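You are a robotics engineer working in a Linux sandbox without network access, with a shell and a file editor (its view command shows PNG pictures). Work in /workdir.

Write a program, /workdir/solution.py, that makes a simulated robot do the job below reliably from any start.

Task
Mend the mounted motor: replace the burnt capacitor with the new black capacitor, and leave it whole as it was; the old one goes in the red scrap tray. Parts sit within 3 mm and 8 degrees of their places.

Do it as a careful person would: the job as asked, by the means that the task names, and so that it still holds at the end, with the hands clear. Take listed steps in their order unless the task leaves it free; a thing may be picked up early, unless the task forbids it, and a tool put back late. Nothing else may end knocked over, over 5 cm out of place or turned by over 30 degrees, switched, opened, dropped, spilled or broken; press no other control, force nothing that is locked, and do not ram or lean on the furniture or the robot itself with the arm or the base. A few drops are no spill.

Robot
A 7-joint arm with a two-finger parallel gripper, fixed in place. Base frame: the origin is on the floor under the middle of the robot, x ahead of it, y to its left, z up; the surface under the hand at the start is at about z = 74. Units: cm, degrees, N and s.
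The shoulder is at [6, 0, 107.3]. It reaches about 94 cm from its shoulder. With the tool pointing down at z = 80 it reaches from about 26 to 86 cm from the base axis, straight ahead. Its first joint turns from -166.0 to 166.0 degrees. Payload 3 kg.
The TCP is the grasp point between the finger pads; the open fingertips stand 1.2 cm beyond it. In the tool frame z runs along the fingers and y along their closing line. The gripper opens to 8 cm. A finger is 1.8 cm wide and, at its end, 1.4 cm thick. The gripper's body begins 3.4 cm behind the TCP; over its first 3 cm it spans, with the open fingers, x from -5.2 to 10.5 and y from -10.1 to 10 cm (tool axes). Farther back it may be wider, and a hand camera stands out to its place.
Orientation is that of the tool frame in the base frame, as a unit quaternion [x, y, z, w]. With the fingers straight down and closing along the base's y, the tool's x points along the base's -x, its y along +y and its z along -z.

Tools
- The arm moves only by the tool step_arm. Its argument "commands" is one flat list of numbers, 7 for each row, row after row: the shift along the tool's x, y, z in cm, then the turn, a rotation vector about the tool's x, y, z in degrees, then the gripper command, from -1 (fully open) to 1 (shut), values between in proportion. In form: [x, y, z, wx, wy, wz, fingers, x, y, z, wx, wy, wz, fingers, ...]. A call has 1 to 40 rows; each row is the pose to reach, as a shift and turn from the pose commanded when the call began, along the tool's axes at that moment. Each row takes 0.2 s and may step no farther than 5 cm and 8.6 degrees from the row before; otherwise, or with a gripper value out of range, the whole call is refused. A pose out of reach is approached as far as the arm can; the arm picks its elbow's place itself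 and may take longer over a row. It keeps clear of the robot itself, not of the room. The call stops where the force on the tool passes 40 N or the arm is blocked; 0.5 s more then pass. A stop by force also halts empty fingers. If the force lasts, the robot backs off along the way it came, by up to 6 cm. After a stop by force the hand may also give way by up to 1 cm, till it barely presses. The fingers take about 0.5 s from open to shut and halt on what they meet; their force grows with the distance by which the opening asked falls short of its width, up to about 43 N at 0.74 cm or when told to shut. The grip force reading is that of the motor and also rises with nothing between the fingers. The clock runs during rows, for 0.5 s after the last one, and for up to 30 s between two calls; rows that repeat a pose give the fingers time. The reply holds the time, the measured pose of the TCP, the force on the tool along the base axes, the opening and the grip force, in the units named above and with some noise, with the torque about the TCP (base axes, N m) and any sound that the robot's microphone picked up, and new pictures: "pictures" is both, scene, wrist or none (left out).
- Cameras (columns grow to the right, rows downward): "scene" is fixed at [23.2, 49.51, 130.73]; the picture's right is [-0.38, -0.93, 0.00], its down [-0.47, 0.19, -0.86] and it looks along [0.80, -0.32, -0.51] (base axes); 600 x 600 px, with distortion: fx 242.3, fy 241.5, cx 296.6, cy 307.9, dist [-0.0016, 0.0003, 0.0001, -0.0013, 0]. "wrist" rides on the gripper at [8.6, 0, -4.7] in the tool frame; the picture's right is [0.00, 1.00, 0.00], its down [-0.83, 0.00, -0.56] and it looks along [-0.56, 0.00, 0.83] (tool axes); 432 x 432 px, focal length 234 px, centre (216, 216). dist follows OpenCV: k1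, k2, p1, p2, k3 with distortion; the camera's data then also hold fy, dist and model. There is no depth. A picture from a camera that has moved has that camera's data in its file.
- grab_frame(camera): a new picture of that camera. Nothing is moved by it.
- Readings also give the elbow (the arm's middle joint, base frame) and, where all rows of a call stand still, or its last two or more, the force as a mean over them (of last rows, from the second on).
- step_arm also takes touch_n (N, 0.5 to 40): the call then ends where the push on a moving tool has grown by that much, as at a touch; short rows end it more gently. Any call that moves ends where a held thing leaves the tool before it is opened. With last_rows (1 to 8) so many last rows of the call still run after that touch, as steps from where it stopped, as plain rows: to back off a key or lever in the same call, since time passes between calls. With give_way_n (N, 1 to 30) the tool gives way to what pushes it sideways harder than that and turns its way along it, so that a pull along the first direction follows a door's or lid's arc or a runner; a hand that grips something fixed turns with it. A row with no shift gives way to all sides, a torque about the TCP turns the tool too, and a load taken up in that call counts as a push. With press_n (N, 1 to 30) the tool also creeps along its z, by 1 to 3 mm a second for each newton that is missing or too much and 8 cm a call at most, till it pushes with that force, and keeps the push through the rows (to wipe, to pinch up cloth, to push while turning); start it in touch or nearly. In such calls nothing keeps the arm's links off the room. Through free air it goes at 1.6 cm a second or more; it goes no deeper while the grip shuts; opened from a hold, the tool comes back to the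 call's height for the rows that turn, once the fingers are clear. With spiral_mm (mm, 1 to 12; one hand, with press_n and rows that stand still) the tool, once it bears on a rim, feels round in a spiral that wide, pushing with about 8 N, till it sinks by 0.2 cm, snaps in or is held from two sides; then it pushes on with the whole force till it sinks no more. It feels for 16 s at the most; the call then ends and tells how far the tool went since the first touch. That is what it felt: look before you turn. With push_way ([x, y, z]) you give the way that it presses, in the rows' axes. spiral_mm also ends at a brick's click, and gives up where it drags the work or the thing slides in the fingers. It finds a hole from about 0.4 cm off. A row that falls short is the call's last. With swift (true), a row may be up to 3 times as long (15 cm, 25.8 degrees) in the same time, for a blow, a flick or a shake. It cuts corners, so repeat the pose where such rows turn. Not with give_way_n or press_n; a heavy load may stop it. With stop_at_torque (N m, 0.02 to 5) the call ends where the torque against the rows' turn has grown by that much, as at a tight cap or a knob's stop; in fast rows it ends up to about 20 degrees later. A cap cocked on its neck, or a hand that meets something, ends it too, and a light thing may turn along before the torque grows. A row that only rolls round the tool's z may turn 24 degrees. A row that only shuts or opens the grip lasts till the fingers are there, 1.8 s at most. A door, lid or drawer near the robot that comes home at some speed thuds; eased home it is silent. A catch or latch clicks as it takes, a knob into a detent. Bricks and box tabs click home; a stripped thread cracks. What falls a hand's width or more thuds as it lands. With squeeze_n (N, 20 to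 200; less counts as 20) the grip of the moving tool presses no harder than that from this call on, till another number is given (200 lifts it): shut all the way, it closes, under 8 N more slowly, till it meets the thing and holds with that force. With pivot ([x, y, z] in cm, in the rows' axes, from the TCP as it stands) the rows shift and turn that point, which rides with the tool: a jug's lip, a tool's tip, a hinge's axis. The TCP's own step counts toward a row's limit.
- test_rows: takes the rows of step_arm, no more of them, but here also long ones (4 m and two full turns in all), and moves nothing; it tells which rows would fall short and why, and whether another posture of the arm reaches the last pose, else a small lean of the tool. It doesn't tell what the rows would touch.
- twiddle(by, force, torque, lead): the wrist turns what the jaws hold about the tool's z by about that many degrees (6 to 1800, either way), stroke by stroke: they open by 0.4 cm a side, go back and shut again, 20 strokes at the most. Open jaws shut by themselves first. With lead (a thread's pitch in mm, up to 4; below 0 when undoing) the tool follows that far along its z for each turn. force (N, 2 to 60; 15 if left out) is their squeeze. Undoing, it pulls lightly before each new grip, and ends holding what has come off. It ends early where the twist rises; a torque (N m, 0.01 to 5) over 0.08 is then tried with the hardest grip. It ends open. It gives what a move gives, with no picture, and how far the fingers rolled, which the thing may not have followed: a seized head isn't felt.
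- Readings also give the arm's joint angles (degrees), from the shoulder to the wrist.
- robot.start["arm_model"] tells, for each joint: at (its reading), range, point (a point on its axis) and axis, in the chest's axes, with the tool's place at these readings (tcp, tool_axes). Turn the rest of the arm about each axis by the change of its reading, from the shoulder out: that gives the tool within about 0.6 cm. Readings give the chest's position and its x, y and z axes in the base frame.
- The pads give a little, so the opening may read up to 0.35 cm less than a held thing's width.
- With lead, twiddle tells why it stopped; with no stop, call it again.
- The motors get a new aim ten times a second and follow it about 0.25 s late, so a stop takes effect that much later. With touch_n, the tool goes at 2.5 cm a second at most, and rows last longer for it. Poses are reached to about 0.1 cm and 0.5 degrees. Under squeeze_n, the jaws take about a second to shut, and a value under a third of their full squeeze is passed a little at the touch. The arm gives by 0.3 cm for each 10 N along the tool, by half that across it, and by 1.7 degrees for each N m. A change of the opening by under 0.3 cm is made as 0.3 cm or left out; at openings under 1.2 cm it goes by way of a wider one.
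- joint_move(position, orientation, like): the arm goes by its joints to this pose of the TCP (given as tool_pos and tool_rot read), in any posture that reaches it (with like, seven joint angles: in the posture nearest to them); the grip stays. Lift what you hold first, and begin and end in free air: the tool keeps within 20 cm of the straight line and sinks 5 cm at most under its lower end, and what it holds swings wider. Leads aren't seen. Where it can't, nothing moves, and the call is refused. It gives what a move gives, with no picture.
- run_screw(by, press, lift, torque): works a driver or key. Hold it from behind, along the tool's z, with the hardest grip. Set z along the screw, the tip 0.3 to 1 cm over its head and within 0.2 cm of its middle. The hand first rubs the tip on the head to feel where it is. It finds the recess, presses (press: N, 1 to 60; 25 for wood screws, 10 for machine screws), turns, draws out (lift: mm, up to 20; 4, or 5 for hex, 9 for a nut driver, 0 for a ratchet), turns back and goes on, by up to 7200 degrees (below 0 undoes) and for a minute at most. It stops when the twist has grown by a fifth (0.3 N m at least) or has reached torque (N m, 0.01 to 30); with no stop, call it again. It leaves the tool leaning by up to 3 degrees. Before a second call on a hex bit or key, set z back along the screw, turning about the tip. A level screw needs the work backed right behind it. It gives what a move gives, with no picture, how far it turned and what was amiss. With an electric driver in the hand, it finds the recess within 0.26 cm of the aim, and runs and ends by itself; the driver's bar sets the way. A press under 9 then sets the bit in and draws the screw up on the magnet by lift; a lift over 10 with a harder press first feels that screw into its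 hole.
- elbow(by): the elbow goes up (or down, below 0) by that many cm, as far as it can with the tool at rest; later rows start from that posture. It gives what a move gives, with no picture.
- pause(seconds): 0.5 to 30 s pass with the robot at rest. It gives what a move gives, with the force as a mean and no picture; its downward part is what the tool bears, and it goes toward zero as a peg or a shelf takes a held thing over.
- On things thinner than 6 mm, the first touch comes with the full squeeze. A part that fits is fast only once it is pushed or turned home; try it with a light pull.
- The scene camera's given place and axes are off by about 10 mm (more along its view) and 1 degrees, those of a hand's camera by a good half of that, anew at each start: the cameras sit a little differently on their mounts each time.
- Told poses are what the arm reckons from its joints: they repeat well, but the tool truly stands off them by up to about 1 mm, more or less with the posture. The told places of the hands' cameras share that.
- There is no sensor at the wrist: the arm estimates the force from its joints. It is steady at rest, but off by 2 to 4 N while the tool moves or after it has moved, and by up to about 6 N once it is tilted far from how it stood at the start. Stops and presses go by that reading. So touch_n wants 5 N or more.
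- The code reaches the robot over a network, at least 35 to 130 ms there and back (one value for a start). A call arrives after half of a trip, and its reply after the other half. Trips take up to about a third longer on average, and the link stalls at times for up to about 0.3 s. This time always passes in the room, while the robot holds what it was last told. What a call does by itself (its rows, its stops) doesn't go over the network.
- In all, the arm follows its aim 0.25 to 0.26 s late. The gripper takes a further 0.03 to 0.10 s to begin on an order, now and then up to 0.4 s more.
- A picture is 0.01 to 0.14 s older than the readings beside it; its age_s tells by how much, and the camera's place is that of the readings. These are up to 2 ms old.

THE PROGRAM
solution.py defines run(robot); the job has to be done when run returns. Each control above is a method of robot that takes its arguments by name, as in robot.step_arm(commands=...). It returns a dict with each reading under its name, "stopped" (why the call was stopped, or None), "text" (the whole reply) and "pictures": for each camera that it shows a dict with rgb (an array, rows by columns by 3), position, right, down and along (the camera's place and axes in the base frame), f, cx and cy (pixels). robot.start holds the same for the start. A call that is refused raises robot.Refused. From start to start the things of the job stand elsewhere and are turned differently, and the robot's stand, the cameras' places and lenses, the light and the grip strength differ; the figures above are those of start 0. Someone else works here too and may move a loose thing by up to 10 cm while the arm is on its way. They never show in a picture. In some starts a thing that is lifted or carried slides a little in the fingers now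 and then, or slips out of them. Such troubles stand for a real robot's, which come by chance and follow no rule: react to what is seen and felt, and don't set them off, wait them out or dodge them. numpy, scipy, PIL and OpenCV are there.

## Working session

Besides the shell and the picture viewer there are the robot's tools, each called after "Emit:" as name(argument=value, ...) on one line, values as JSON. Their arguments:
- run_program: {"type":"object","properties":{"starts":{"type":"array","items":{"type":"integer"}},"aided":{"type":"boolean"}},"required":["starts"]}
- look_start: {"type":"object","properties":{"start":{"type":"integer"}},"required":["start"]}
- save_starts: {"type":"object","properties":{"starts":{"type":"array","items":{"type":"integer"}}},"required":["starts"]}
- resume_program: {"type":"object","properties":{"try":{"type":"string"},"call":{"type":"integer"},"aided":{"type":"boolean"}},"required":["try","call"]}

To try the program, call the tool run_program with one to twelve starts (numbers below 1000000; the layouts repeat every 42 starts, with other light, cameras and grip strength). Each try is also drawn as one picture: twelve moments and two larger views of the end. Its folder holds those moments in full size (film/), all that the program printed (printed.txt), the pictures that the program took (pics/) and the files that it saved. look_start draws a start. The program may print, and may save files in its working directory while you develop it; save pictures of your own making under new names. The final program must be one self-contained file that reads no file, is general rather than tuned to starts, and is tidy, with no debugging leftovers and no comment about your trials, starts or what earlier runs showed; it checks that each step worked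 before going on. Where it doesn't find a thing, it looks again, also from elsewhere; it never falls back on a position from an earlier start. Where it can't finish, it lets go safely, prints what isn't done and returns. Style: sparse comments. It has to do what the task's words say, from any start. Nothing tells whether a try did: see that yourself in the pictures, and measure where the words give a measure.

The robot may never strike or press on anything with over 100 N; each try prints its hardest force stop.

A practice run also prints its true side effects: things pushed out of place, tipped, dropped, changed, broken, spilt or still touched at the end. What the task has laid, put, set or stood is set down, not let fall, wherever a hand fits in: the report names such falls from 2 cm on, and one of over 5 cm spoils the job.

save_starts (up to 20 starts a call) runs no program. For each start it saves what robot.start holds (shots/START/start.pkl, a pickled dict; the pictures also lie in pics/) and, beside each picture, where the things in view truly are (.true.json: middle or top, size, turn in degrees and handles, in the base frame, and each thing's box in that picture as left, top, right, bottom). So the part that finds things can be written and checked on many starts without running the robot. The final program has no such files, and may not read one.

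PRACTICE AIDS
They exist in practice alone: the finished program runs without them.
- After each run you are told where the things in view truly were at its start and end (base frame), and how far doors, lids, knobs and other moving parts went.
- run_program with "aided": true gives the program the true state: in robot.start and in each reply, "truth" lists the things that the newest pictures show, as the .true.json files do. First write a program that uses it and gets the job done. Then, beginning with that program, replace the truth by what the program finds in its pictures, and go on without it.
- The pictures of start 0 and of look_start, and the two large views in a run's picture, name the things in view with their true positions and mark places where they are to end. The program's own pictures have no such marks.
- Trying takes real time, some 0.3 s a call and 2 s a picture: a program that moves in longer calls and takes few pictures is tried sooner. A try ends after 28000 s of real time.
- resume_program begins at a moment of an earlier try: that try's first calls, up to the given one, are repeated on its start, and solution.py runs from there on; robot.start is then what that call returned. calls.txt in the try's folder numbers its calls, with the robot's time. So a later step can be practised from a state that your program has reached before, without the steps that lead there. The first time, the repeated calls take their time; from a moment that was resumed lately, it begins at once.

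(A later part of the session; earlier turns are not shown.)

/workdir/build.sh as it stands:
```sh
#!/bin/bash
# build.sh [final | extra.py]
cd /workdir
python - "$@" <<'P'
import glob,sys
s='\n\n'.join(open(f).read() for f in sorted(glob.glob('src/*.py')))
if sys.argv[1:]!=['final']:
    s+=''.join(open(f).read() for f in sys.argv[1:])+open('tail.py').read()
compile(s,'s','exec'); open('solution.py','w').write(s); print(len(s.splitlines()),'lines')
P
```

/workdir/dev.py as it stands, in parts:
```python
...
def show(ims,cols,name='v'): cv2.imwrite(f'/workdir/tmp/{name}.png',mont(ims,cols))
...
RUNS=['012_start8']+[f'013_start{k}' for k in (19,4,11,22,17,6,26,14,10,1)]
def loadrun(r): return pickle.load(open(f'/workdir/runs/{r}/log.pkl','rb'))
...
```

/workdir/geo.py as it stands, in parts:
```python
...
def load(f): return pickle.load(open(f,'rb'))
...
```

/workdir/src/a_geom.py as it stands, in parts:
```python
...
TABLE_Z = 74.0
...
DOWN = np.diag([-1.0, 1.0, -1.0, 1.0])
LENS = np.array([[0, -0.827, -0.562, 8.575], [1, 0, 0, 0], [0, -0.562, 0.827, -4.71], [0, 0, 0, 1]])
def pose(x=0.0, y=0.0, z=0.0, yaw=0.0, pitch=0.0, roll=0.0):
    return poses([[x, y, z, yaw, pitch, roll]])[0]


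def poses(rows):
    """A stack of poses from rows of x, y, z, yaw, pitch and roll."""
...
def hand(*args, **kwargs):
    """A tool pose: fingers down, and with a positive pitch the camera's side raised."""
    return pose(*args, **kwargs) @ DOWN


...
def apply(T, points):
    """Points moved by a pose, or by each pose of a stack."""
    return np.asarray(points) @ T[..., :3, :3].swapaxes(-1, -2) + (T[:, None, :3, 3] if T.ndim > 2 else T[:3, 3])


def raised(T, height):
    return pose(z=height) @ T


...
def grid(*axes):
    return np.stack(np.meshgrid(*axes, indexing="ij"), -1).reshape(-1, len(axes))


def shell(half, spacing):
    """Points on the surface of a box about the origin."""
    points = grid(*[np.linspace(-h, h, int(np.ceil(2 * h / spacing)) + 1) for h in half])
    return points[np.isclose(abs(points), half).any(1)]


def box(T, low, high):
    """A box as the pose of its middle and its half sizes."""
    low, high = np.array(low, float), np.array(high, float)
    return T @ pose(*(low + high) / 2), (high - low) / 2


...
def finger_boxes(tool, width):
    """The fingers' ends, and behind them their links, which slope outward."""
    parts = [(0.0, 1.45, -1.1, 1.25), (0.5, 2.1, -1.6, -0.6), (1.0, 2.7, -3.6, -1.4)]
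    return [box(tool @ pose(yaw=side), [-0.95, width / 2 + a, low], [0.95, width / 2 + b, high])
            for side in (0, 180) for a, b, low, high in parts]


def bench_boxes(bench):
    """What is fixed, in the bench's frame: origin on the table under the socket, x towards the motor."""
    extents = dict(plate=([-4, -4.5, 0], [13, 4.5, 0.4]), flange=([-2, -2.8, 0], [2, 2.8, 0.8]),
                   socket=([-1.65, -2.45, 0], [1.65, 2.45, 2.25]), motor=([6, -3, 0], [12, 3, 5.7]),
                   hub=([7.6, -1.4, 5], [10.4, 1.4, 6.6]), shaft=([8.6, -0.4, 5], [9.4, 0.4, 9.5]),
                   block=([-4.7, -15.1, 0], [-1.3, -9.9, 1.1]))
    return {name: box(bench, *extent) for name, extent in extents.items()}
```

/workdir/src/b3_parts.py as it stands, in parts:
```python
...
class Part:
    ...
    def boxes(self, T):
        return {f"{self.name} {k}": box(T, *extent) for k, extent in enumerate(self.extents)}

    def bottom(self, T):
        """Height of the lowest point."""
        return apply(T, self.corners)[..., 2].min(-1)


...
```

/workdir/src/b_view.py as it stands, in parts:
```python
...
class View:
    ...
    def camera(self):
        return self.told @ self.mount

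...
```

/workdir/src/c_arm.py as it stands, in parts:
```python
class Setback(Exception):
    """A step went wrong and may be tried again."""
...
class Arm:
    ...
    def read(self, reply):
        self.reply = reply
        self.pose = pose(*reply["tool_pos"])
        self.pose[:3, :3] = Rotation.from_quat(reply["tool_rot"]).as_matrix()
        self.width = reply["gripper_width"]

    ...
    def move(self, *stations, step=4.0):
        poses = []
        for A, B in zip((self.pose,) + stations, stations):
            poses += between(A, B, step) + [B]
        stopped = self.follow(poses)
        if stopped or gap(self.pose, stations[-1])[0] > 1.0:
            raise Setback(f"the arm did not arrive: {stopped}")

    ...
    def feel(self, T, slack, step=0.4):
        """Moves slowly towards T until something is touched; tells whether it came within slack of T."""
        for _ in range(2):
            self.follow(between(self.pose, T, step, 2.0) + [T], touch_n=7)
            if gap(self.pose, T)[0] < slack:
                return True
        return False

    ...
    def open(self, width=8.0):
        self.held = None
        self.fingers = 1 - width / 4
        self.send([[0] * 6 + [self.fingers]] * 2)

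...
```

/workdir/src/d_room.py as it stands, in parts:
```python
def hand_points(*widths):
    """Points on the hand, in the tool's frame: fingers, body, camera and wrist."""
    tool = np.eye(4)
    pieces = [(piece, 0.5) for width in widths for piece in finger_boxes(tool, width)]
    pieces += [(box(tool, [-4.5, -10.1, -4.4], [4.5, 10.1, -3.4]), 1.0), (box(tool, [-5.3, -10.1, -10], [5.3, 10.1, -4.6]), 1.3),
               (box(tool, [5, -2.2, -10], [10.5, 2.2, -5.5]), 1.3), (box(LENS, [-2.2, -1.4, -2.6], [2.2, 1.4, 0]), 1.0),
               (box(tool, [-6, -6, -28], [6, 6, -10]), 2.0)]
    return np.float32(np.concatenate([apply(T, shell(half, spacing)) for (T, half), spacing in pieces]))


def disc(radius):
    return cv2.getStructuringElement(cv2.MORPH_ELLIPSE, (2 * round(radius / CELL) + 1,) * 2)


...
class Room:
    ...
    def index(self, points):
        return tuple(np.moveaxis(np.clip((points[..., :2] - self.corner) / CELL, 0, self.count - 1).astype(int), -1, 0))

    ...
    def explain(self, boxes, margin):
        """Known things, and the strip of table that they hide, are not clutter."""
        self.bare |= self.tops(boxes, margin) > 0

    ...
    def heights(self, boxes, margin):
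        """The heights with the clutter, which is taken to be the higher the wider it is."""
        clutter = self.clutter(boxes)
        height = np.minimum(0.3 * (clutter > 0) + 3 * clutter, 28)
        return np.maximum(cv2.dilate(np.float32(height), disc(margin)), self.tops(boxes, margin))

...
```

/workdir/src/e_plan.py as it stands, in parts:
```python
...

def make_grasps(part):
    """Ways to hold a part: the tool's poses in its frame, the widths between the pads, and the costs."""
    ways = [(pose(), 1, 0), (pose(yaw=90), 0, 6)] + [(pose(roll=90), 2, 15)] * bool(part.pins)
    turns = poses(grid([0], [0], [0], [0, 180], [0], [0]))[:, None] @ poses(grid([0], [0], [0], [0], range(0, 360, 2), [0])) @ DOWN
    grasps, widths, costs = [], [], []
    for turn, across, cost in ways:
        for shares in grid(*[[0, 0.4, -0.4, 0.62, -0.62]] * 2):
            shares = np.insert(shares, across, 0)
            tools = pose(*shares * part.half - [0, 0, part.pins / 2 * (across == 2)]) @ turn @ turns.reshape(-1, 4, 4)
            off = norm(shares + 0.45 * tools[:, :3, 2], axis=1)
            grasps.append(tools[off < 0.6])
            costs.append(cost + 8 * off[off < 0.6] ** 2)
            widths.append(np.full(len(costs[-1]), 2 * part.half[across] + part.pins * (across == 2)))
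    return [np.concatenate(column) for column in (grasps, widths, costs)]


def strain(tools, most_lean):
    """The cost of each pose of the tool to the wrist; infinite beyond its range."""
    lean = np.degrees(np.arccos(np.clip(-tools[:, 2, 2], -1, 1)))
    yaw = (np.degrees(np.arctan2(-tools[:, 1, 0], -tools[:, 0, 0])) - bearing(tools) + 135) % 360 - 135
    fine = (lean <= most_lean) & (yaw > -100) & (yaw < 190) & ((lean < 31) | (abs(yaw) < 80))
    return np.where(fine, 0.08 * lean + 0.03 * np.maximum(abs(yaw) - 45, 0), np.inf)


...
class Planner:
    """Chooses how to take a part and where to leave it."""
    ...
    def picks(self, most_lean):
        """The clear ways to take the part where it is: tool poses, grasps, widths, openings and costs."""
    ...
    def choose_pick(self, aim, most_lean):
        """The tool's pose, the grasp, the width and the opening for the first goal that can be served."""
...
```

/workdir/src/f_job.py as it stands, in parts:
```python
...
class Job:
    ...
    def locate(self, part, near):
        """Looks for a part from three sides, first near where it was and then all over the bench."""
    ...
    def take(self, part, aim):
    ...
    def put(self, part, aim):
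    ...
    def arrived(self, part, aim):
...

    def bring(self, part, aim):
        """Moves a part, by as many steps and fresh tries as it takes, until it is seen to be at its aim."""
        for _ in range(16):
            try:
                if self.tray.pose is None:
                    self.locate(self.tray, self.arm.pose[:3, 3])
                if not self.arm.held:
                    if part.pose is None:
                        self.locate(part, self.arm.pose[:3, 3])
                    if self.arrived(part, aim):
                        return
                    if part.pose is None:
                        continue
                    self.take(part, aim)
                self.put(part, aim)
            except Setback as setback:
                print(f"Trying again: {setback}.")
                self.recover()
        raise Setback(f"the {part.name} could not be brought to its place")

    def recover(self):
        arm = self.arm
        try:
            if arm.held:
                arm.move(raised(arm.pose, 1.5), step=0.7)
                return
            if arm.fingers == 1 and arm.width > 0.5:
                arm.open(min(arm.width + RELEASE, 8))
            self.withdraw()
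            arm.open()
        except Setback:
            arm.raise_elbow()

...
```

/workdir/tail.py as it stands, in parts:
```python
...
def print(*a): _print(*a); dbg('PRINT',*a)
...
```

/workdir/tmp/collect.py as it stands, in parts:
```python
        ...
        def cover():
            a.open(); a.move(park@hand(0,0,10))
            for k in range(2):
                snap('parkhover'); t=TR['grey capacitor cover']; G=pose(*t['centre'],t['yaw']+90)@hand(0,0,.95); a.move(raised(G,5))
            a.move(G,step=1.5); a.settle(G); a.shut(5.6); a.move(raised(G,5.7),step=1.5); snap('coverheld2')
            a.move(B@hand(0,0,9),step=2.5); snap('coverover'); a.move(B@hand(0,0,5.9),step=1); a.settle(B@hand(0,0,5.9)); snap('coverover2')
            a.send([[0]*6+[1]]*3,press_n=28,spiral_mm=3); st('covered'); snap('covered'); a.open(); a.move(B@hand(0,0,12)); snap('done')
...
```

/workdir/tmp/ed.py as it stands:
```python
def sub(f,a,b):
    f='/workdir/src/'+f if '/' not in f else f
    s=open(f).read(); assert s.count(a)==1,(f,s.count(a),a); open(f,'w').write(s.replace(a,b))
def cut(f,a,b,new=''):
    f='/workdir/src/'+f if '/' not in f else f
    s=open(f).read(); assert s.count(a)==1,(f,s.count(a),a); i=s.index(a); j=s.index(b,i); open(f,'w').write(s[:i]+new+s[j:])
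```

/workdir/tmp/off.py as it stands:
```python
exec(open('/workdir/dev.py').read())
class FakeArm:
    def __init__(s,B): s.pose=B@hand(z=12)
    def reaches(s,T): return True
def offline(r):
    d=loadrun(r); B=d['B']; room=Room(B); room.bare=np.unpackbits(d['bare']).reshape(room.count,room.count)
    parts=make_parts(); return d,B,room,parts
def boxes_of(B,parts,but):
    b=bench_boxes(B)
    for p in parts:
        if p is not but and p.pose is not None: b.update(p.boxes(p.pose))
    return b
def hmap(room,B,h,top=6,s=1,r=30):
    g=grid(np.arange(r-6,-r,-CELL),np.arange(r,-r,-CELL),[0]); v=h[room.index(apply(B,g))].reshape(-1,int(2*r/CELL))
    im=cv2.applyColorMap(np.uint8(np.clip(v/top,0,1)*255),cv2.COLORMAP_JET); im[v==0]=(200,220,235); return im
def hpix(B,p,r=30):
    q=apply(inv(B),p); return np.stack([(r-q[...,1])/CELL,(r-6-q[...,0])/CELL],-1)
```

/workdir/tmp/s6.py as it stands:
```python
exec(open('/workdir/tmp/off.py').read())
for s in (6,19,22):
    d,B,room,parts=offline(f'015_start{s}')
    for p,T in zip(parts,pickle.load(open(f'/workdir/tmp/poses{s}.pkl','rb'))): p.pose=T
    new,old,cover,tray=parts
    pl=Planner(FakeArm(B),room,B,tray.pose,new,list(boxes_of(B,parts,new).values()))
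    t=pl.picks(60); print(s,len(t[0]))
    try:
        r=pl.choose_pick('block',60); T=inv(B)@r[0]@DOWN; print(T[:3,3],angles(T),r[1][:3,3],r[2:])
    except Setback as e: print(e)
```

View /workdir/tmp/v.png

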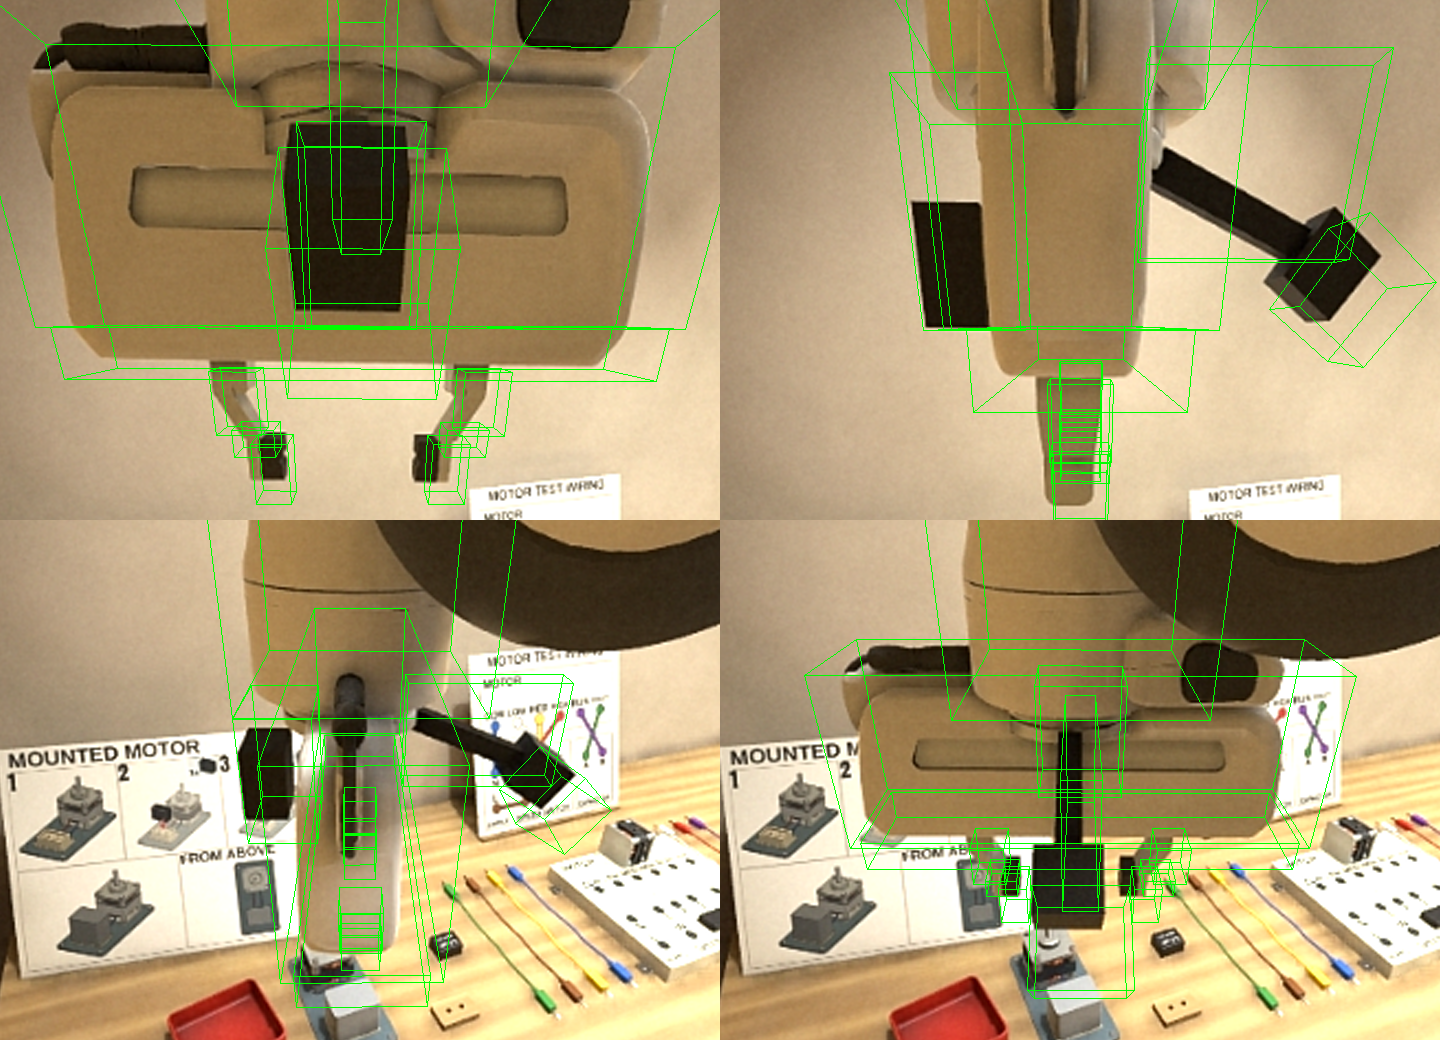

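```bash
cd /workdir && cat > tmp/s8.py <<'E'
exec(open('/workdir/dev.py').read())
for r in RUNS:
    d=loadrun(r); L=d['log'] if isinstance(d,dict) else d
    t=L[-1]['truth']; c=L[0]['truth'].get('grey capacitor cover')
    print(r,{k:v for k,v in t.get('leaflet',{}).items() if k not in('box','name')}, c and c['centre'])
E
python tmp/s8.py
cat src/a_geom.py src/c_arm.py > solution.py && cat >> solution.py <<'E'
def run(robot):
    a=Arm(robot); B=pose(60.75,34,74)
    a.open(5.6)
    for x,y,yaw in ((-3.2,7,-70),(3.2,7,-70),(-3.2,-7,90),(3.2,-7,90),(2.2,-8,90),(0,-10.9,90),(0,-9.5,90),(-4.2,0,0),(8.6,0,180),(5.5,2,180)):
        T=B@hand(9,0,13,yaw)@pose(-x,-y,0)
        a.move(raised(a.pose,max(0,88-a.pose[2,3])),T)
        a.feel(raised(T,-10.5),99,0.8)
        print(x,y,'shaft top at tool z %.2f'%(a.pose[2,3]-74-9.4),(a.reply['stopped'] or '')[:40],a.reply['ft_force'])
        a.move(T)
E
```

```text
012_start8 {'centre': [92.2, 34.2, 87.3], 'size': [42.0, 19.3, 26.5], 'yaw': -87.0, 'tilt': 0, 'foot_top_z': [74.0, 100.5]} [60.7, 24.0, 77.2]
013_start19 {'centre': [89.2, 36.2, 87.3], 'size': [42.0, 19.3, 26.5], 'yaw': -101.0, 'tilt': 0, 'foot_top_z': [74.0, 100.5]} [60.7, 24.0, 77.2]
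013_start4 {'centre': [93.4, 48.4, 87.3], 'size': [42.0, 19.3, 26.5], 'yaw': -80.0, 'tilt': 0, 'foot_top_z': [74.0, 100.5]} [65.7, 34.0, 77.2]
013_start11 {'centre': [84.3, 36.0, 87.3], 'size': [42.0, 19.3, 26.5], 'yaw': -79.0, 'tilt': 0, 'foot_top_z': [74.0, 100.5]} [60.7, 34.0, 77.2]
013_start22 {'centre': [48.9, 85.3, 87.3], 'size': [42.0, 19.3, 26.5], 'yaw': -39.0, 'tilt': 0, 'foot_top_z': [74.0, 100.5]} [33.0, 59.9, 77.2]
013_start17 {'centre': [85.5, -49.0, 87.3], 'size': [42.0, 19.3, 26.5], 'yaw': -147.0, 'tilt': 0, 'foot_top_z': [74.0, 100.5]} [67.0, -33.0, 77.2]
013_start6 {'centre': [99.6, 39.2, 87.3], 'size': [42.0, 19.3, 26.5], 'yaw': -81.0, 'tilt': 0, 'foot_top_z': [74.0, 100.5]} [70.7, 34.0, 77.2]
013_start26 {'centre': [87.6, 36.0, 87.3], 'size': [42.0, 19.3, 26.5], 'yaw': -100.0, 'tilt': 0, 'foot_top_z': [74.0, 100.5]} [60.7, 34.0, 77.2]
013_start14 {'centre': [93.4, 52.5, 87.3], 'size': [42.0, 19.3, 26.5], 'yaw': -90.0, 'tilt': 0, 'foot_top_z': [74.0, 100.5]} [60.7, 39.0, 77.2]
013_start10 {'centre': [89.7, 42.4, 87.3], 'size': [42.0, 19.3, 26.5], 'yaw': -95.0, 'tilt': 0, 'foot_top_z': [74.0, 100.5]} [60.7, 39.0, 77.2]
013_start1 {'centre': [86.1, 38.2, 87.3], 'size': [42.0, 19.3, 26.5], 'yaw': -87.0, 'tilt': 0, 'foot_top_z': [74.0, 100.5]} [60.7, 29.0, 77.2]
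```

Emit:
run_program(starts=[0], aided=true)

```text
start 0: the program ran to its end; ended at 82 s after 32 calls; force stops 1, the hardest at 40 N; side effects: none; picture: runs/019_start0/film.png
truly, at the start (base frame, cm): new black capacitor middle [67.9, 17.1, 75.0], turned -90.0 degrees; grey capacitor cover middle [60.7, 34.0, 77.2], turned -90.0 degrees; scrap tray top [64.4, 48.1, 74.4], turned -79.0 degrees; green plug middle [54.3, 10.1, 74.6], turned 90.0 degrees; brown plug middle [54.3, 5.9, 74.6], turned 90.0 degrees; yellow plug middle [54.3, 1.7, 74.6], turned 90.0 degrees; blue plug middle [54.3, -2.5, 74.6], turned 90.0 degrees; green lead middle [66.2, 10.1, 74.3]; brown lead middle [66.2, 5.9, 74.3]; yellow lead middle [66.2, 1.6, 74.3]; blue lead middle [66.2, -2.5, 74.3]; green plug middle [78.1, 10.1, 74.6], turned 90.0 degrees
truly, at the end (base frame, cm): new black capacitor middle [67.9, 17.1, 75.0], turned -90.0 degrees; grey capacitor cover middle [60.7, 34.0, 77.2], turned -90.0 degrees; scrap tray top [64.4, 48.1, 74.4], turned -79.0 degrees; red scrap tray middle [64.4, 48.1, 75.5], turned -79.0 degrees; leaflet middle [89.5, 49.1, 87.3], turned -100.0 degrees; green lead middle [66.2, 10.1, 74.3]; green plug middle [54.3, 10.1, 74.6], turned 90.0 degrees; green plug middle [78.1, 10.1, 74.6], turned 90.0 degrees; brown lead middle [66.2, 5.9, 74.3]; brown plug middle [54.3, 5.9, 74.6], turned 90.0 degrees; brown plug middle [78.1, 5.9, 74.6], turned 90.0 degrees; yellow lead middle [66.2, 1.6, 74.3]; yellow plug middle [54.3, 1.7, 74.6], turned 90.0 degrees; yellow plug middle [78.1, 1.7, 74.6], turned 90.0 degrees; blue lead middle [66.2, -2.5, 74.3]; blue plug middle [54.3, -2.5, 74.6], turned 90.0 degrees
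-3.2 7 shaft top at tool z -2.67 stopped in row 10: the force on the tool [-0.5, -1.7, 1.5]
3.2 7 shaft top at tool z -5.05 stopped in row 13: the force on the tool [-0.8, -0.4, 2.0]
-3.2 -7 shaft top at tool z -2.15 stopped in row 9: the force on the tool  [-0.8, -0.3, 2.0]
3.2 -7 shaft top at tool z -2.17 stopped in row 9: the force on the tool  [-1.0, -1.7, 0.1]
2.2 -8 shaft top at tool z -2.66 stopped in row 10: the force on the tool [0.6, 0.3, 2.4]
0 -10.9 shaft top at tool z -2.65 stopped in row 10: the force on the tool [-0.6, -1.2, 0.5]
0 -9.5 shaft top at tool z -3.23 stopped in row 11: the force on the tool [2.2, -1.4, -1.9]
-4.2 0 shaft top at tool z -4.29 stopped in row 12: the force on the tool [-0.3, 1.7, 0.9]
8.6 0 shaft top at tool z -5.25 stopped in row 13: the force on the tool [-0.7, -2.1, 1.6]
5.5 2 shaft top at tool z -6.82  [0.3, 0.1, 1.4]
```

```bash
cd /workdir && python - <<'E'
exec(open('/workdir/tmp/ed.py').read())
cut('d_room.py','def hand_points','def disc','''def hand_points(*widths):
    """Points on the hand, in the tool's frame: fingers, body, side box, camera stalk, wrist and camera."""
    tool = np.eye(4)
    extents = [([-2.3, -10.1, -5], [2.3, 10.1, -3.35], 0.8), ([-2.8, -10.4, -14], [2.8, 10.4, -5], 1.5),
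               ([-5.3, -2.2, -10], [-2.8, 2.2, -4.3], 1.0), ([2.8, -0.7, -11], [9, 0.7, -6.5], 1.4), ([-5, -5, -26], [5, 5, -12], 2.5)]
    pieces = [(piece, 0.5) for width in widths for piece in finger_boxes(tool, width)]
    pieces += [(box(tool, low, high), spacing) for low, high, spacing in extents] + [(box(LENS, [-1.7, -1.7, -4], [1.7, 1.7, 0]), 1.0)]
    return np.float32(np.concatenate([apply(T, shell(half, spacing)) for (T, half), spacing in pieces]))


''')
sub('d_room.py','3 * clutter, 28','2.1 * clutter, 28')
sub('a_geom.py','motor=([6, -3, 0], [12, 3, 5.7])','motor=([6, -3, 0], [12, 3, 6.0])')
E
python tmp/s6.py
cat > tmp/s9.py <<'E'
exec(open('/workdir/tmp/off.py').read())
import itertools
rng=np.random.default_rng(int(sys.argv[1])); which=sys.argv[2]; N=int(sys.argv[3])
res=[]; ims=[]
for s in (6,19,22):
    d,B,room,parts=offline(f'015_start{s}'); new,old,cover,tray=parts
    P0=pickle.load(open(f'/workdir/tmp/poses{s}.pkl','rb'))
    room.explain(new.boxes(P0[0]).values(),2.5); bare=room.bare.copy(); im=None
    for it in range(N):
        for p,T in zip(parts,P0): p.pose=T
        part=cover if which.startswith('cover') else new
        if which!='new': cover.pose=B@pose(-9.5,3,2.35); old.pose=None; new.pose=B@pose(z=3.4)
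        room.bare=bare.copy(); others=list(boxes_of(B,parts,part).values()); h=room.heights(others,0)
        if im is None: im=hmap(room,B,h)
        while 1:
            x,y=(rng.uniform(-12,14),rng.uniform(-16,12)) if which=='new' else (rng.uniform(-9,8),rng.uniform(-12,9))
            pr=FLAT if which=='new' else part.rests[rng.integers(len(part.rests))] if which!='cover' else UPRIGHT
            T=B@pose(x,y,0,rng.uniform(0,360),*pr); pts=apply(T,part.points); u=h[room.index(pts)].max()
            if u<0.6: break
        part.pose=raised(T,TABLE_Z+max(u-0.15,0)-part.bottom(T))
        t0=time.time(); pl=Planner(FakeArm(B),room,B,tray.pose,part,others)
        try: r=pl.choose_pick('block' if which=='new' else 'seat',60); ok=1
        except Setback: ok=0
        res.append((ok,time.time()-t0))
        cv2.polylines(im,[cv2.convexHull(np.int32(hpix(B,apply(part.pose,part.corners))))],True,(0,160,0) if ok else (255,0,255),1 if ok else 2)
        if not ok: print(s,_ if 0 else '',np.round((inv(B)@part.pose)[:3,3],1),pr,'picks',len(pl.picks(60)[0]))
    ims.append(im)
print(np.mean(res,0),np.max(res,0)); show(ims,3,'f_'+which)
E
(python tmp/s9.py 0 new 50 > tmp/o1.txt & python tmp/s9.py 0 new2 40 > tmp/o2.txt; wait); cat tmp/o1.txt tmp/o2.txt; python -c "
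import cv2,numpy as np
cv2.imwrite('/workdir/tmp/v.png',np.vstack([cv2.imread('/workdir/tmp/f_%s.png'%n) for n in ('new','new2')]))"
```

```text
6 62
[  9.436 -10.158   1.589] [-37.661   9.914  -0.37 ] [0.62 0.   0.6 ] (np.float64(3.8), np.float64(5.6))
19 11
[8.719 6.078 1.8  ] [70.946 10.158 -4.028] [0.62 0.   0.6 ] (np.float64(3.8), np.float64(5.6))
22 100
[ 4.066 -8.078  1.684] [70.475 -6.     0.   ] [0.62 0.   0.6 ] (np.float64(3.8), np.float64(5.6))
6  [12.3  6.8  1.1] (-90, 0) picks 0
6  [0.6 8.9 1.1] (-90, 0) picks 0
6  [10.5 11.5  1.1] (-90, 0) picks 0
6  [3.4 7.8 1.1] (-90, 0) picks 0
6  [10.9  6.7  1.4] (-90, 0) picks 0
6  [  3.  -10.6   1.1] (-90, 0) picks 0
19  [0.1 7.1 1.4] (-90, 0) picks 0
19  [11.7  7.   1. ] (-90, 0) picks 0
19  [13.8 -8.6  1. ] (-90, 0) picks 0
19  [ 1.7 -9.7  1. ] (-90, 0) picks 0
19  [5.5 5.3 1.4] (-90, 0) picks 0
19  [ 4.2 -4.4  1.4] (-90, 0) picks 0
19  [ 2.5 -5.2  1.4] (-90, 0) picks 0
22  [13.3  9.1  1.1] (-90, 0) picks 0
22  [8.2 7.3 1.1] (-90, 0) picks 0
22  [  1.3 -10.6   1.1] (-90, 0) picks 0
22  [3.5 4.2 1.4] (-90, 0) picks 0
22  [0.3 7.  1.1] (-90, 0) picks 0
[0.88  0.538] [1.    0.807]
6  [-5.1  1.1  2.3] (0, 90) picks 0
6  [-1.   7.2  1.1] (-90, 0) picks 0
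19  [3.  5.2 1.4] (-90, 0) picks 0
19  [2.6 5.3 1.4] (-90, 0) picks 0
22  [-5.1  1.7  2.3] (0, 90) picks 0
22  [-4.4  2.1  1.4] (-90, 0) picks 0
22  [-1.  -7.5  1.1] (-90, 0) picks 0
22  [2.3 3.7 1.9] (0, 180) picks 0
22  [ 2.3 -7.4  1.1] (-90, 0) picks 0
[0.925 0.513] [1.    0.833]
```

View /workdir/tmp/v.png

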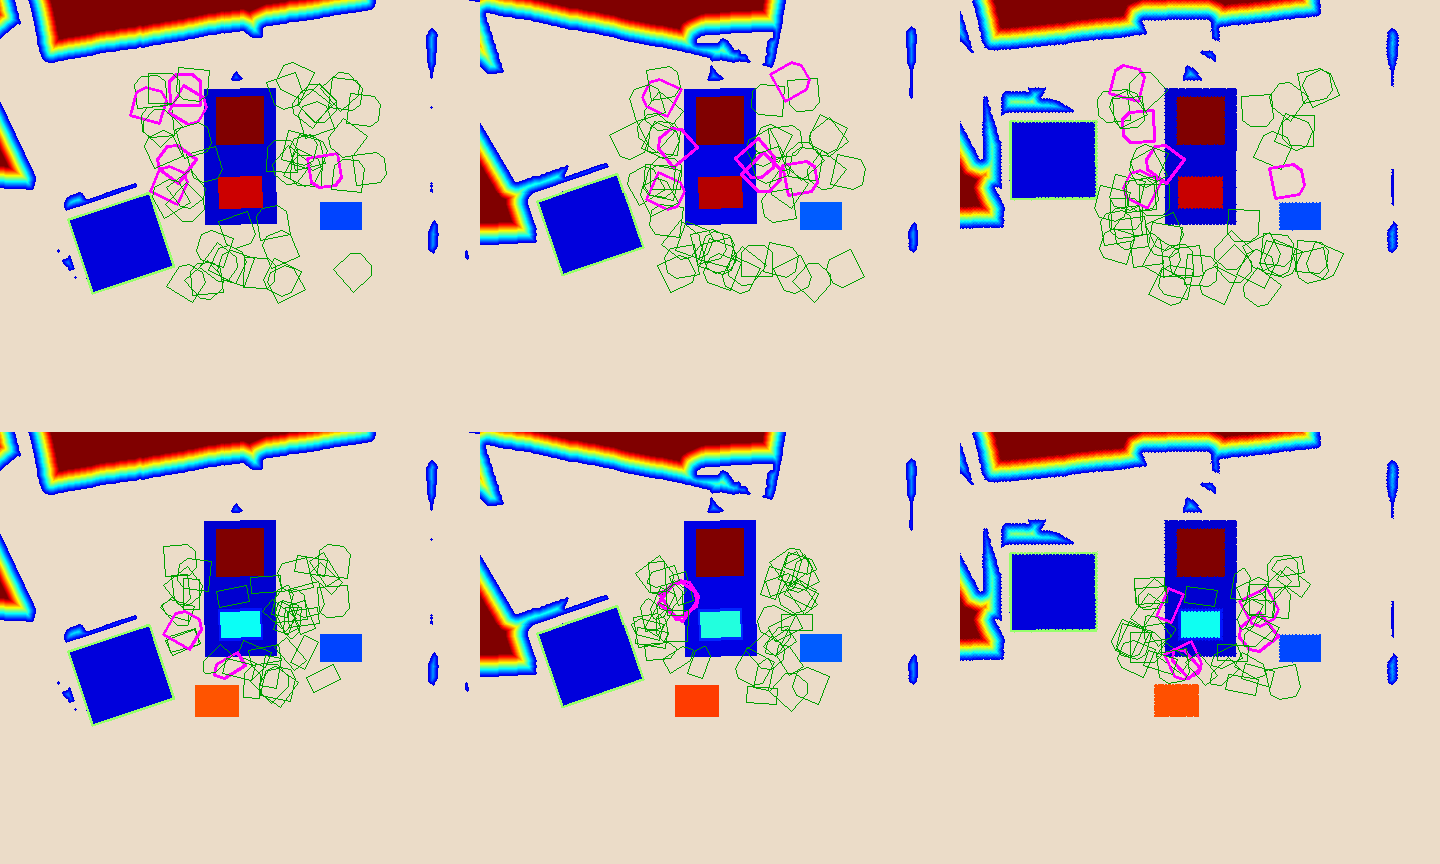

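```bash
cd /workdir && python - <<'E'
exec(open('/workdir/tmp/ed.py').read())
cut('e_plan.py','def make_grasps','def strain','''def make_grasps(part):
    """Ways to hold a part: the tool's poses in its frame, the widths between the pads, and the costs."""
    ways = [(pose(), 1, 0), (pose(yaw=90), 0, 6)] + [(pose(roll=90), 2, 15)] * bool(part.pins)
    turns = poses(grid([0], [0], [0], [0, 180], [0], [0]))[:, None] @ poses(grid([0], [0], [0], [0], range(0, 360, 2), [0])) @ DOWN
    grasps, widths, costs = [], [], []
    for turn, across, cost in ways:
        turned = pose(z=-part.pins / 2 * (across == 2)) @ turn @ turns.reshape(-1, 4, 4)
        for shares in grid(*[[0, 0.4, -0.4, 0.62, -0.62]] * 2):
            shares = np.insert(shares, across, 0)
            off = norm(shares + 0.45 * turned[:, :3, 2], axis=1)
            for back in (0, 0.45, 0.95):
                tools = pose(*shares * part.half) @ turned @ pose(z=-back)
                bite = (part.half - abs(apply(tools, [[0, 0, 1.2]])[:, 0])).min(1)
                fine = (off < 0.6) & ((back == 0) | ((bite > 0.55) & (np.arange(len(off)) % 3 == 0)))
                grasps.append(tools[fine])
                costs.append(cost + 8 * off[fine] ** 2 + 18 * back)
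                widths.append(np.full(fine.sum(), 2 * part.half[across] + part.pins * (across == 2)))
    return [np.concatenate(column) for column in (grasps, widths, costs)]


''')
E
(python tmp/s9.py 0 new 50 > tmp/o1.txt & python tmp/s9.py 0 new2 40 > tmp/o2.txt; wait); cat tmp/o1.txt tmp/o2.txt; (python tmp/s9.py 0 cover 30 > tmp/o1.txt & python tmp/s9.py 0 cover2 30 > tmp/o2.txt; wait); cat tmp/o1.txt tmp/o2.txt
```

```text
19  [11.7  7.   1. ] (-90, 0) picks 0
19  [ 4.2 -4.4  1.4] (-90, 0) picks 0
19  [ 2.5 -5.2  1.4] (-90, 0) picks 0
22  [3.5 4.2 1.4] (-90, 0) picks 0
[0.973 0.631] [1.    0.937]
19  [2.6 5.3 1.4] (-90, 0) picks 0
[0.992 0.545] [1.    0.939]
[1.    0.629] [1.    2.431]
19  [-5.1  2.6  2.4] (-90, 0) picks 0
22  [5.9 6.8 2.4] (-90, 0) picks 0
22  [ 5.1 -6.5  3.2] (0, 90) picks 0
[0.967 0.585] [1.    0.981]
```

```bash
cd /workdir && python - <<'E'
exec(open('/workdir/tmp/ed.py').read())
cut('f_job.py','    def bring(','    def recover(','''    def bring(self, part, aim):
        """Moves a part, by as many steps and fresh tries as it takes, until it is seen to be at its aim."""
        near, troubles = self.arm.pose, []
        for _ in range(20):
            try:
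                if self.tray.pose is None:
                    self.locate(self.tray, near[:3, 3])
                if not self.arm.held:
                    if part.pose is None:
                        self.locate(part, near[:3, 3])
                    if self.arrived(part, aim):
                        return
                    self.take(part, aim)
                self.put(part, aim)
                near = self.arm.pose
            except Setback as setback:
                troubles.append(str(setback))
                if troubles.count(str(setback)) > 4:
                    raise
                print(f"Trying again: {setback}.")
                near, part.pose = self.arm.pose if part.pose is None else part.pose, None
                self.recover()
        raise Setback(f"the {part.name} could not be brought to its place")

''')
E
./build.sh
```

```text
1318 lines
```

Emit:
run_program(starts=[0,1,4,6,19,22,26], aided=true)

```text
start 0: the program ran to its end; ended at 386 s after 255 calls; force stops 0; side effects: none; picture: runs/020_start0/film.png
truly, at the start (base frame, cm): new black capacitor middle [67.9, 17.1, 75.0], turned -90.0 degrees; grey capacitor cover middle [60.7, 34.0, 77.2], turned -90.0 degrees; scrap tray top [64.4, 48.1, 74.4], turned -79.0 degrees; green plug middle [54.3, 10.1, 74.6], turned 90.0 degrees; brown plug middle [54.3, 5.9, 74.6], turned 90.0 degrees; yellow plug middle [54.3, 1.7, 74.6], turned 90.0 degrees; blue plug middle [54.3, -2.5, 74.6], turned 90.0 degrees; green lead middle [66.2, 10.1, 74.3]; brown lead middle [66.2, 5.9, 74.3]; yellow lead middle [66.2, 1.6, 74.3]; blue lead middle [66.2, -2.5, 74.3]; green plug middle [78.1, 10.1, 74.6], turned 90.0 degrees
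truly, at the end (base frame, cm): grey capacitor cover middle [60.7, 34.0, 77.2], turned -90.0 degrees; burnt capacitor middle [63.4, 47.6, 75.4], turned -83.0 degrees; scrap tray top [64.4, 48.1, 74.4], turned -79.0 degrees; red scrap tray middle [64.4, 48.1, 75.5], turned -79.0 degrees; green plug middle [54.3, 10.1, 74.6], turned 90.0 degrees; green lead middle [66.2, 10.1, 74.3]; leaflet middle [89.5, 49.1, 87.3], turned -100.0 degrees; brown plug middle [54.3, 5.9, 74.6], turned 90.0 degrees; brown lead middle [66.2, 5.9, 74.3]; green plug middle [78.1, 10.1, 74.6], turned 90.0 degrees; yellow plug middle [54.3, 1.7, 74.6], turned 90.0 degrees; brown plug middle [78.1, 5.9, 74.6], turned 90.0 degrees; yellow lead middle [66.2, 1.6, 74.3]; yellow plug middle [78.1, 1.7, 74.6], turned 90.0 degrees; blue plug middle [54.3, -2.5, 74.6], turned 90.0 degrees; blue lead middle [66.2, -2.5, 74.3]
Trying again: the part slipped out of the fingers.
Trying again: the part slipped out of the fingers.
The motor is mended and the burnt capacitor is in the tray.

start 1: the program ran to its end; ended at 375 s after 266 calls; force stops 0; side effects: none; picture: runs/020_start1/film.png
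truly, at the start (base frame, cm): new black capacitor middle [70.0, 9.3, 75.0], turned 58.0 degrees; grey capacitor cover middle [60.7, 29.0, 77.2], turned -90.0 degrees; scrap tray top [47.6, 38.1, 74.4], turned -69.0 degrees; red scrap tray middle [47.6, 38.1, 75.5], turned -69.0 degrees; green plug middle [54.3, 5.1, 74.6], turned 90.0 degrees; brown plug middle [54.3, 0.9, 74.6], turned 90.0 degrees; yellow plug middle [54.3, -3.3, 74.6], turned 90.0 degrees; green lead middle [66.2, 5.1, 74.3]
truly, at the end (base frame, cm): new black capacitor middle [57.6, 23.2, 76.2], turned 75.0 degrees; grey capacitor cover middle [58.5, 39.5, 76.3], turned -90.0 degrees; burnt capacitor middle [48.6, 38.1, 75.4], turned -101.0 degrees; scrap tray top [47.6, 38.1, 74.4], turned -69.0 degrees; leaflet middle [88.3, 38.4, 87.3], turned -83.0 degrees; green plug middle [78.0, 5.1, 74.6], turned 91.0 degrees; brown plug middle [78.1, 0.9, 74.6], turned 90.0 degrees; green lead middle [66.1, 4.9, 74.3]; yellow plug middle [78.1, -3.3, 74.6], turned 90.0 degrees; brown lead middle [66.2, 0.9, 74.3]; yellow lead middle [66.2, -3.4, 74.3]; blue plug middle [78.1, -7.5, 74.6], turned 90.0 degrees; green plug middle [54.2, 5.1, 74.6], turned 90.0 degrees; red scrap tray middle [47.6, 38.1, 75.5], turned -69.0 degrees; brown plug middle [54.3, 0.9, 74.6], turned 90.0 degrees; blue lead middle [66.2, -7.6, 74.3]
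Trying again: the part slipped out of the fingers.
Trying again: the new capacitor is not where it was.
Trying again: the new capacitor is not where it was.
Trying again: the new capacitor is not where it was.
Trying again: the new capacitor is not where it was.
Stopped, because the new capacitor is not where it was. Not done: plug the new capacitor in; put the cover back; look the work over.

start 4: the program ran to its end; ended at 254 s after 178 calls; force stops 0; side effects: none; picture: runs/020_start4/film.png
truly, at the start (base frame, cm): new black capacitor middle [73.8, 28.1, 75.2], turned -170.0 degrees; grey capacitor cover middle [65.7, 34.0, 77.2], turned -90.0 degrees; blue plug middle [59.3, -2.5, 74.6], turned 90.0 degrees; yellow plug middle [59.3, 1.7, 74.6], turned 90.0 degrees; brown plug middle [59.3, 5.9, 74.6], turned 90.0 degrees; blue lead middle [71.2, -2.6, 74.3]; green plug middle [59.3, 10.1, 74.6], turned 90.0 degrees; yellow lead middle [71.2, 1.6, 74.3]; brown lead middle [71.2, 5.9, 74.3]
truly, at the end (base frame, cm): grey capacitor cover middle [65.7, 34.0, 77.2], turned -90.0 degrees; burnt capacitor middle [65.4, 46.0, 75.4], turned -74.0 degrees; scrap tray top [66.6, 46.3, 74.4], turned -105.0 degrees; red scrap tray middle [66.6, 46.3, 75.5], turned -105.0 degrees; green plug middle [59.3, 10.1, 74.6], turned 90.0 degrees; green lead middle [71.2, 10.1, 74.3]; leaflet middle [93.4, 48.4, 87.3], turned -80.0 degrees; brown plug middle [59.3, 5.9, 74.6], turned 90.0 degrees; brown lead middle [71.2, 5.9, 74.3]; green plug middle [83.1, 10.1, 74.6], turned 90.0 degrees; brown plug middle [83.1, 5.9, 74.6], turned 90.0 degrees; yellow plug middle [59.3, 1.7, 74.6], turned 90.0 degrees; yellow lead middle [71.2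, 1.6, 74.3]; yellow plug middle [83.1, 1.7, 74.6], turned 90.0 degrees; blue plug middle [59.3, -2.5, 74.6], turned 90.0 degrees; blue lead middle [71.2, -2.6, 74.3]
The motor is mended and the burnt capacitor is in the tray.

start 6: the program ran to its end; ended at 304 s after 218 calls; force stops 0; side effects: none; picture: runs/020_start6/film.png
truly, at the start (base frame, cm): new black capacitor middle [79.3, 24.5, 75.0], turned 53.0 degrees; grey capacitor cover middle [70.7, 34.0, 77.2], turned -90.0 degrees; scrap tray top [64.7, 48.9, 74.4], turned -71.0 degrees; blue plug middle [64.3, -2.5, 74.6], turned 90.0 degrees; yellow plug middle [64.3, 1.7, 74.6], turned 90.0 degrees; brown plug middle [64.3, 5.9, 74.6], turned 90.0 degrees; green plug middle [64.3, 10.1, 74.6], turned 90.0 degrees
truly, at the end (base frame, cm): grey capacitor cover middle [70.7, 34.0, 77.2], turned -90.0 degrees; burnt capacitor middle [63.9, 49.0, 75.4], turned -102.0 degrees; scrap tray top [64.8, 48.9, 74.4], turned -71.0 degrees; red scrap tray middle [64.8, 48.9, 75.5], turned -71.0 degrees; leaflet middle [99.6, 39.2, 87.3], turned -81.0 degrees; green plug middle [64.3, 10.1, 74.6], turned 90.0 degrees; green lead middle [76.2, 10.1, 74.3]; brown plug middle [64.3, 5.9, 74.6], turned 90.0 degrees; brown lead middle [76.2, 5.9, 74.3]; green plug middle [88.1, 10.1, 74.6], turned 90.0 degrees; yellow plug middle [64.3, 1.7, 74.6], turned 90.0 degrees; brown plug middle [88.1, 5.9, 74.6], turned 90.0 degrees; yellow lead middle [76.2, 1.6, 74.3]; blue plug middle [64.3, -2.5, 74.6], turned 90.0 degrees; blue lead middle [76.2, -2.6, 74.3]; blue plug middle [88.1, -2.5, 74.6], turned 90.0 degrees
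Trying again: the new capacitor is not where it was.
The motor is mended and the burnt capacitor is in the tray.

start 19: the program ran to its end; ended at 251 s after 182 calls; force stops 0; side effects: none; picture: runs/020_start19/film.png
truly, at the start (base frame, cm): new black capacitor middle [69.1, 29.0, 75.3], turned 162.0 degrees; grey capacitor cover middle [60.7, 24.0, 77.2], turned -90.0 degrees; scrap tray top [56.5, 40.1, 74.4], turned -71.0 degrees; red scrap tray middle [56.5, 40.1, 75.5], turned -71.0 degrees; green plug middle [54.3, 0.1, 74.6], turned 90.0 degrees
truly, at the end (base frame, cm): grey capacitor cover middle [60.7, 24.0, 77.2], turned -90.0 degrees; burnt capacitor middle [57.3, 39.8, 75.4], turned -101.0 degrees; scrap tray top [56.6, 40.1, 74.4], turned -71.0 degrees; red scrap tray middle [56.6, 40.1, 75.5], turned -71.0 degrees; green lead middle [66.2, 0.1, 74.3]; leaflet middle [89.2, 36.2, 87.3], turned -101.0 degrees; brown lead middle [66.2, -4.1, 74.3]; green plug middle [78.1, 0.1, 74.6], turned 90.0 degrees; brown plug middle [78.1, -4.1, 74.6], turned 90.0 degrees; yellow plug middle [78.1, -8.3, 74.6], turned 90.0 degrees
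The motor is mended and the burnt capacitor is in the tray.

start 22: the program did not end by itself; ended at 193 s after 147 calls; force stops 0; side effects: none; picture: runs/020_start22/film.png
truly, at the start (base frame, cm): new black capacitor middle [41.2, 58.0, 75.0], turned 26.0 degrees; grey capacitor cover middle [33.0, 59.9, 77.2], turned -45.0 degrees; scrap tray top [23.1, 75.9, 74.4], turned -45.0 degrees
truly, at the end (base frame, cm): new black capacitor middle [39.6, 48.8, 76.1], turned 135.0 degrees; grey capacitor cover middle [24.7, 58.8, 76.3], turned -45.0 degrees; burnt capacitor middle [33.0, 59.9, 77.0], turned -45.0 degrees; scrap tray top [23.1, 75.9, 74.4], turned -45.0 degrees; red scrap tray middle [23.1, 75.9, 75.5], turned -45.0 degrees; green plug middle [45.4, 38.5, 74.6], turned 135.0 degrees; green lead middle [53.8, 46.8, 74.3]; brown plug middle [48.4, 35.5, 74.6], turned 135.0 degrees; brown lead middle [56.8, 43.9, 74.3]; yellow plug middle [51.3, 32.5, 74.6], turned 135.0 degrees; leaflet middle [48.9, 85.3, 87.3], turned -39.0 degrees; green plug middle [62.2, 55.3, 74.6], turned 135.0 degrees; yellow lead middle [59.8, 40.9, 74.3]; blue plug middle [54.3, 29.6, 74.6], turned 135.0 degrees; brown plug middle [65.2, 52.3, 74.6], turned 135.0 degrees; blue lead middle [62.8, 37.9, 74.3]
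Trying again: the new capacitor is not where it was.
Trying again: the part slipped out of the fingers.
Trying again: the part slipped out of the fingers.

start 26: the program ran to its end; ended at 350 s after 259 calls; force stops 0; side effects: none; picture: runs/020_start26/film.png
truly, at the start (base frame, cm): new black capacitor middle [54.9, 14.9, 75.0], turned -8.0 degrees; grey capacitor cover middle [60.7, 34.0, 77.2], turned -90.0 degrees; scrap tray top [44.0, 38.6, 74.4], turned 143.0 degrees; blue plug middle [54.3, -2.5, 74.6], turned 90.0 degrees; yellow plug middle [54.3, 1.7, 74.6], turned 90.0 degrees; brown plug middle [54.3, 5.9, 74.6], turned 90.0 degrees
truly, at the end (base frame, cm): grey capacitor cover middle [60.7, 34.0, 77.2], turned -90.0 degrees; burnt capacitor middle [43.2, 38.9, 75.4], turned -97.0 degrees; scrap tray top [44.0, 38.7, 74.4], turned 143.0 degrees; red scrap tray middle [44.0, 38.7, 75.5], turned 143.0 degrees; leaflet middle [87.6, 36.0, 87.3], turned -100.0 degrees; green plug middle [54.3, 10.1, 74.6], turned 90.0 degrees; green lead middle [66.2, 10.1, 74.3]; brown plug middle [54.3, 5.9, 74.6], turned 90.0 degrees; brown lead middle [66.2, 5.9, 74.3]; green plug middle [78.1, 10.1, 74.6], turned 90.0 degrees; yellow plug middle [54.3, 1.7, 74.6], turned 90.0 degrees; brown plug middle [78.1, 5.9, 74.6], turned 90.0 degrees; yellow lead middle [66.2, 1.6, 74.3]; yellow plug middle [78.1, 1.7, 74.6], turned 90.0 degrees; blue plug middle [54.3, -2.5, 74.6], turned 90.0 degrees; blue lead middle [66.2, -2.5, 74.3]
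Trying again: the part slipped out of the fingers.
Trying again: the part slipped out of the fingers.
The motor is mended and the burnt capacitor is in the tray.
```

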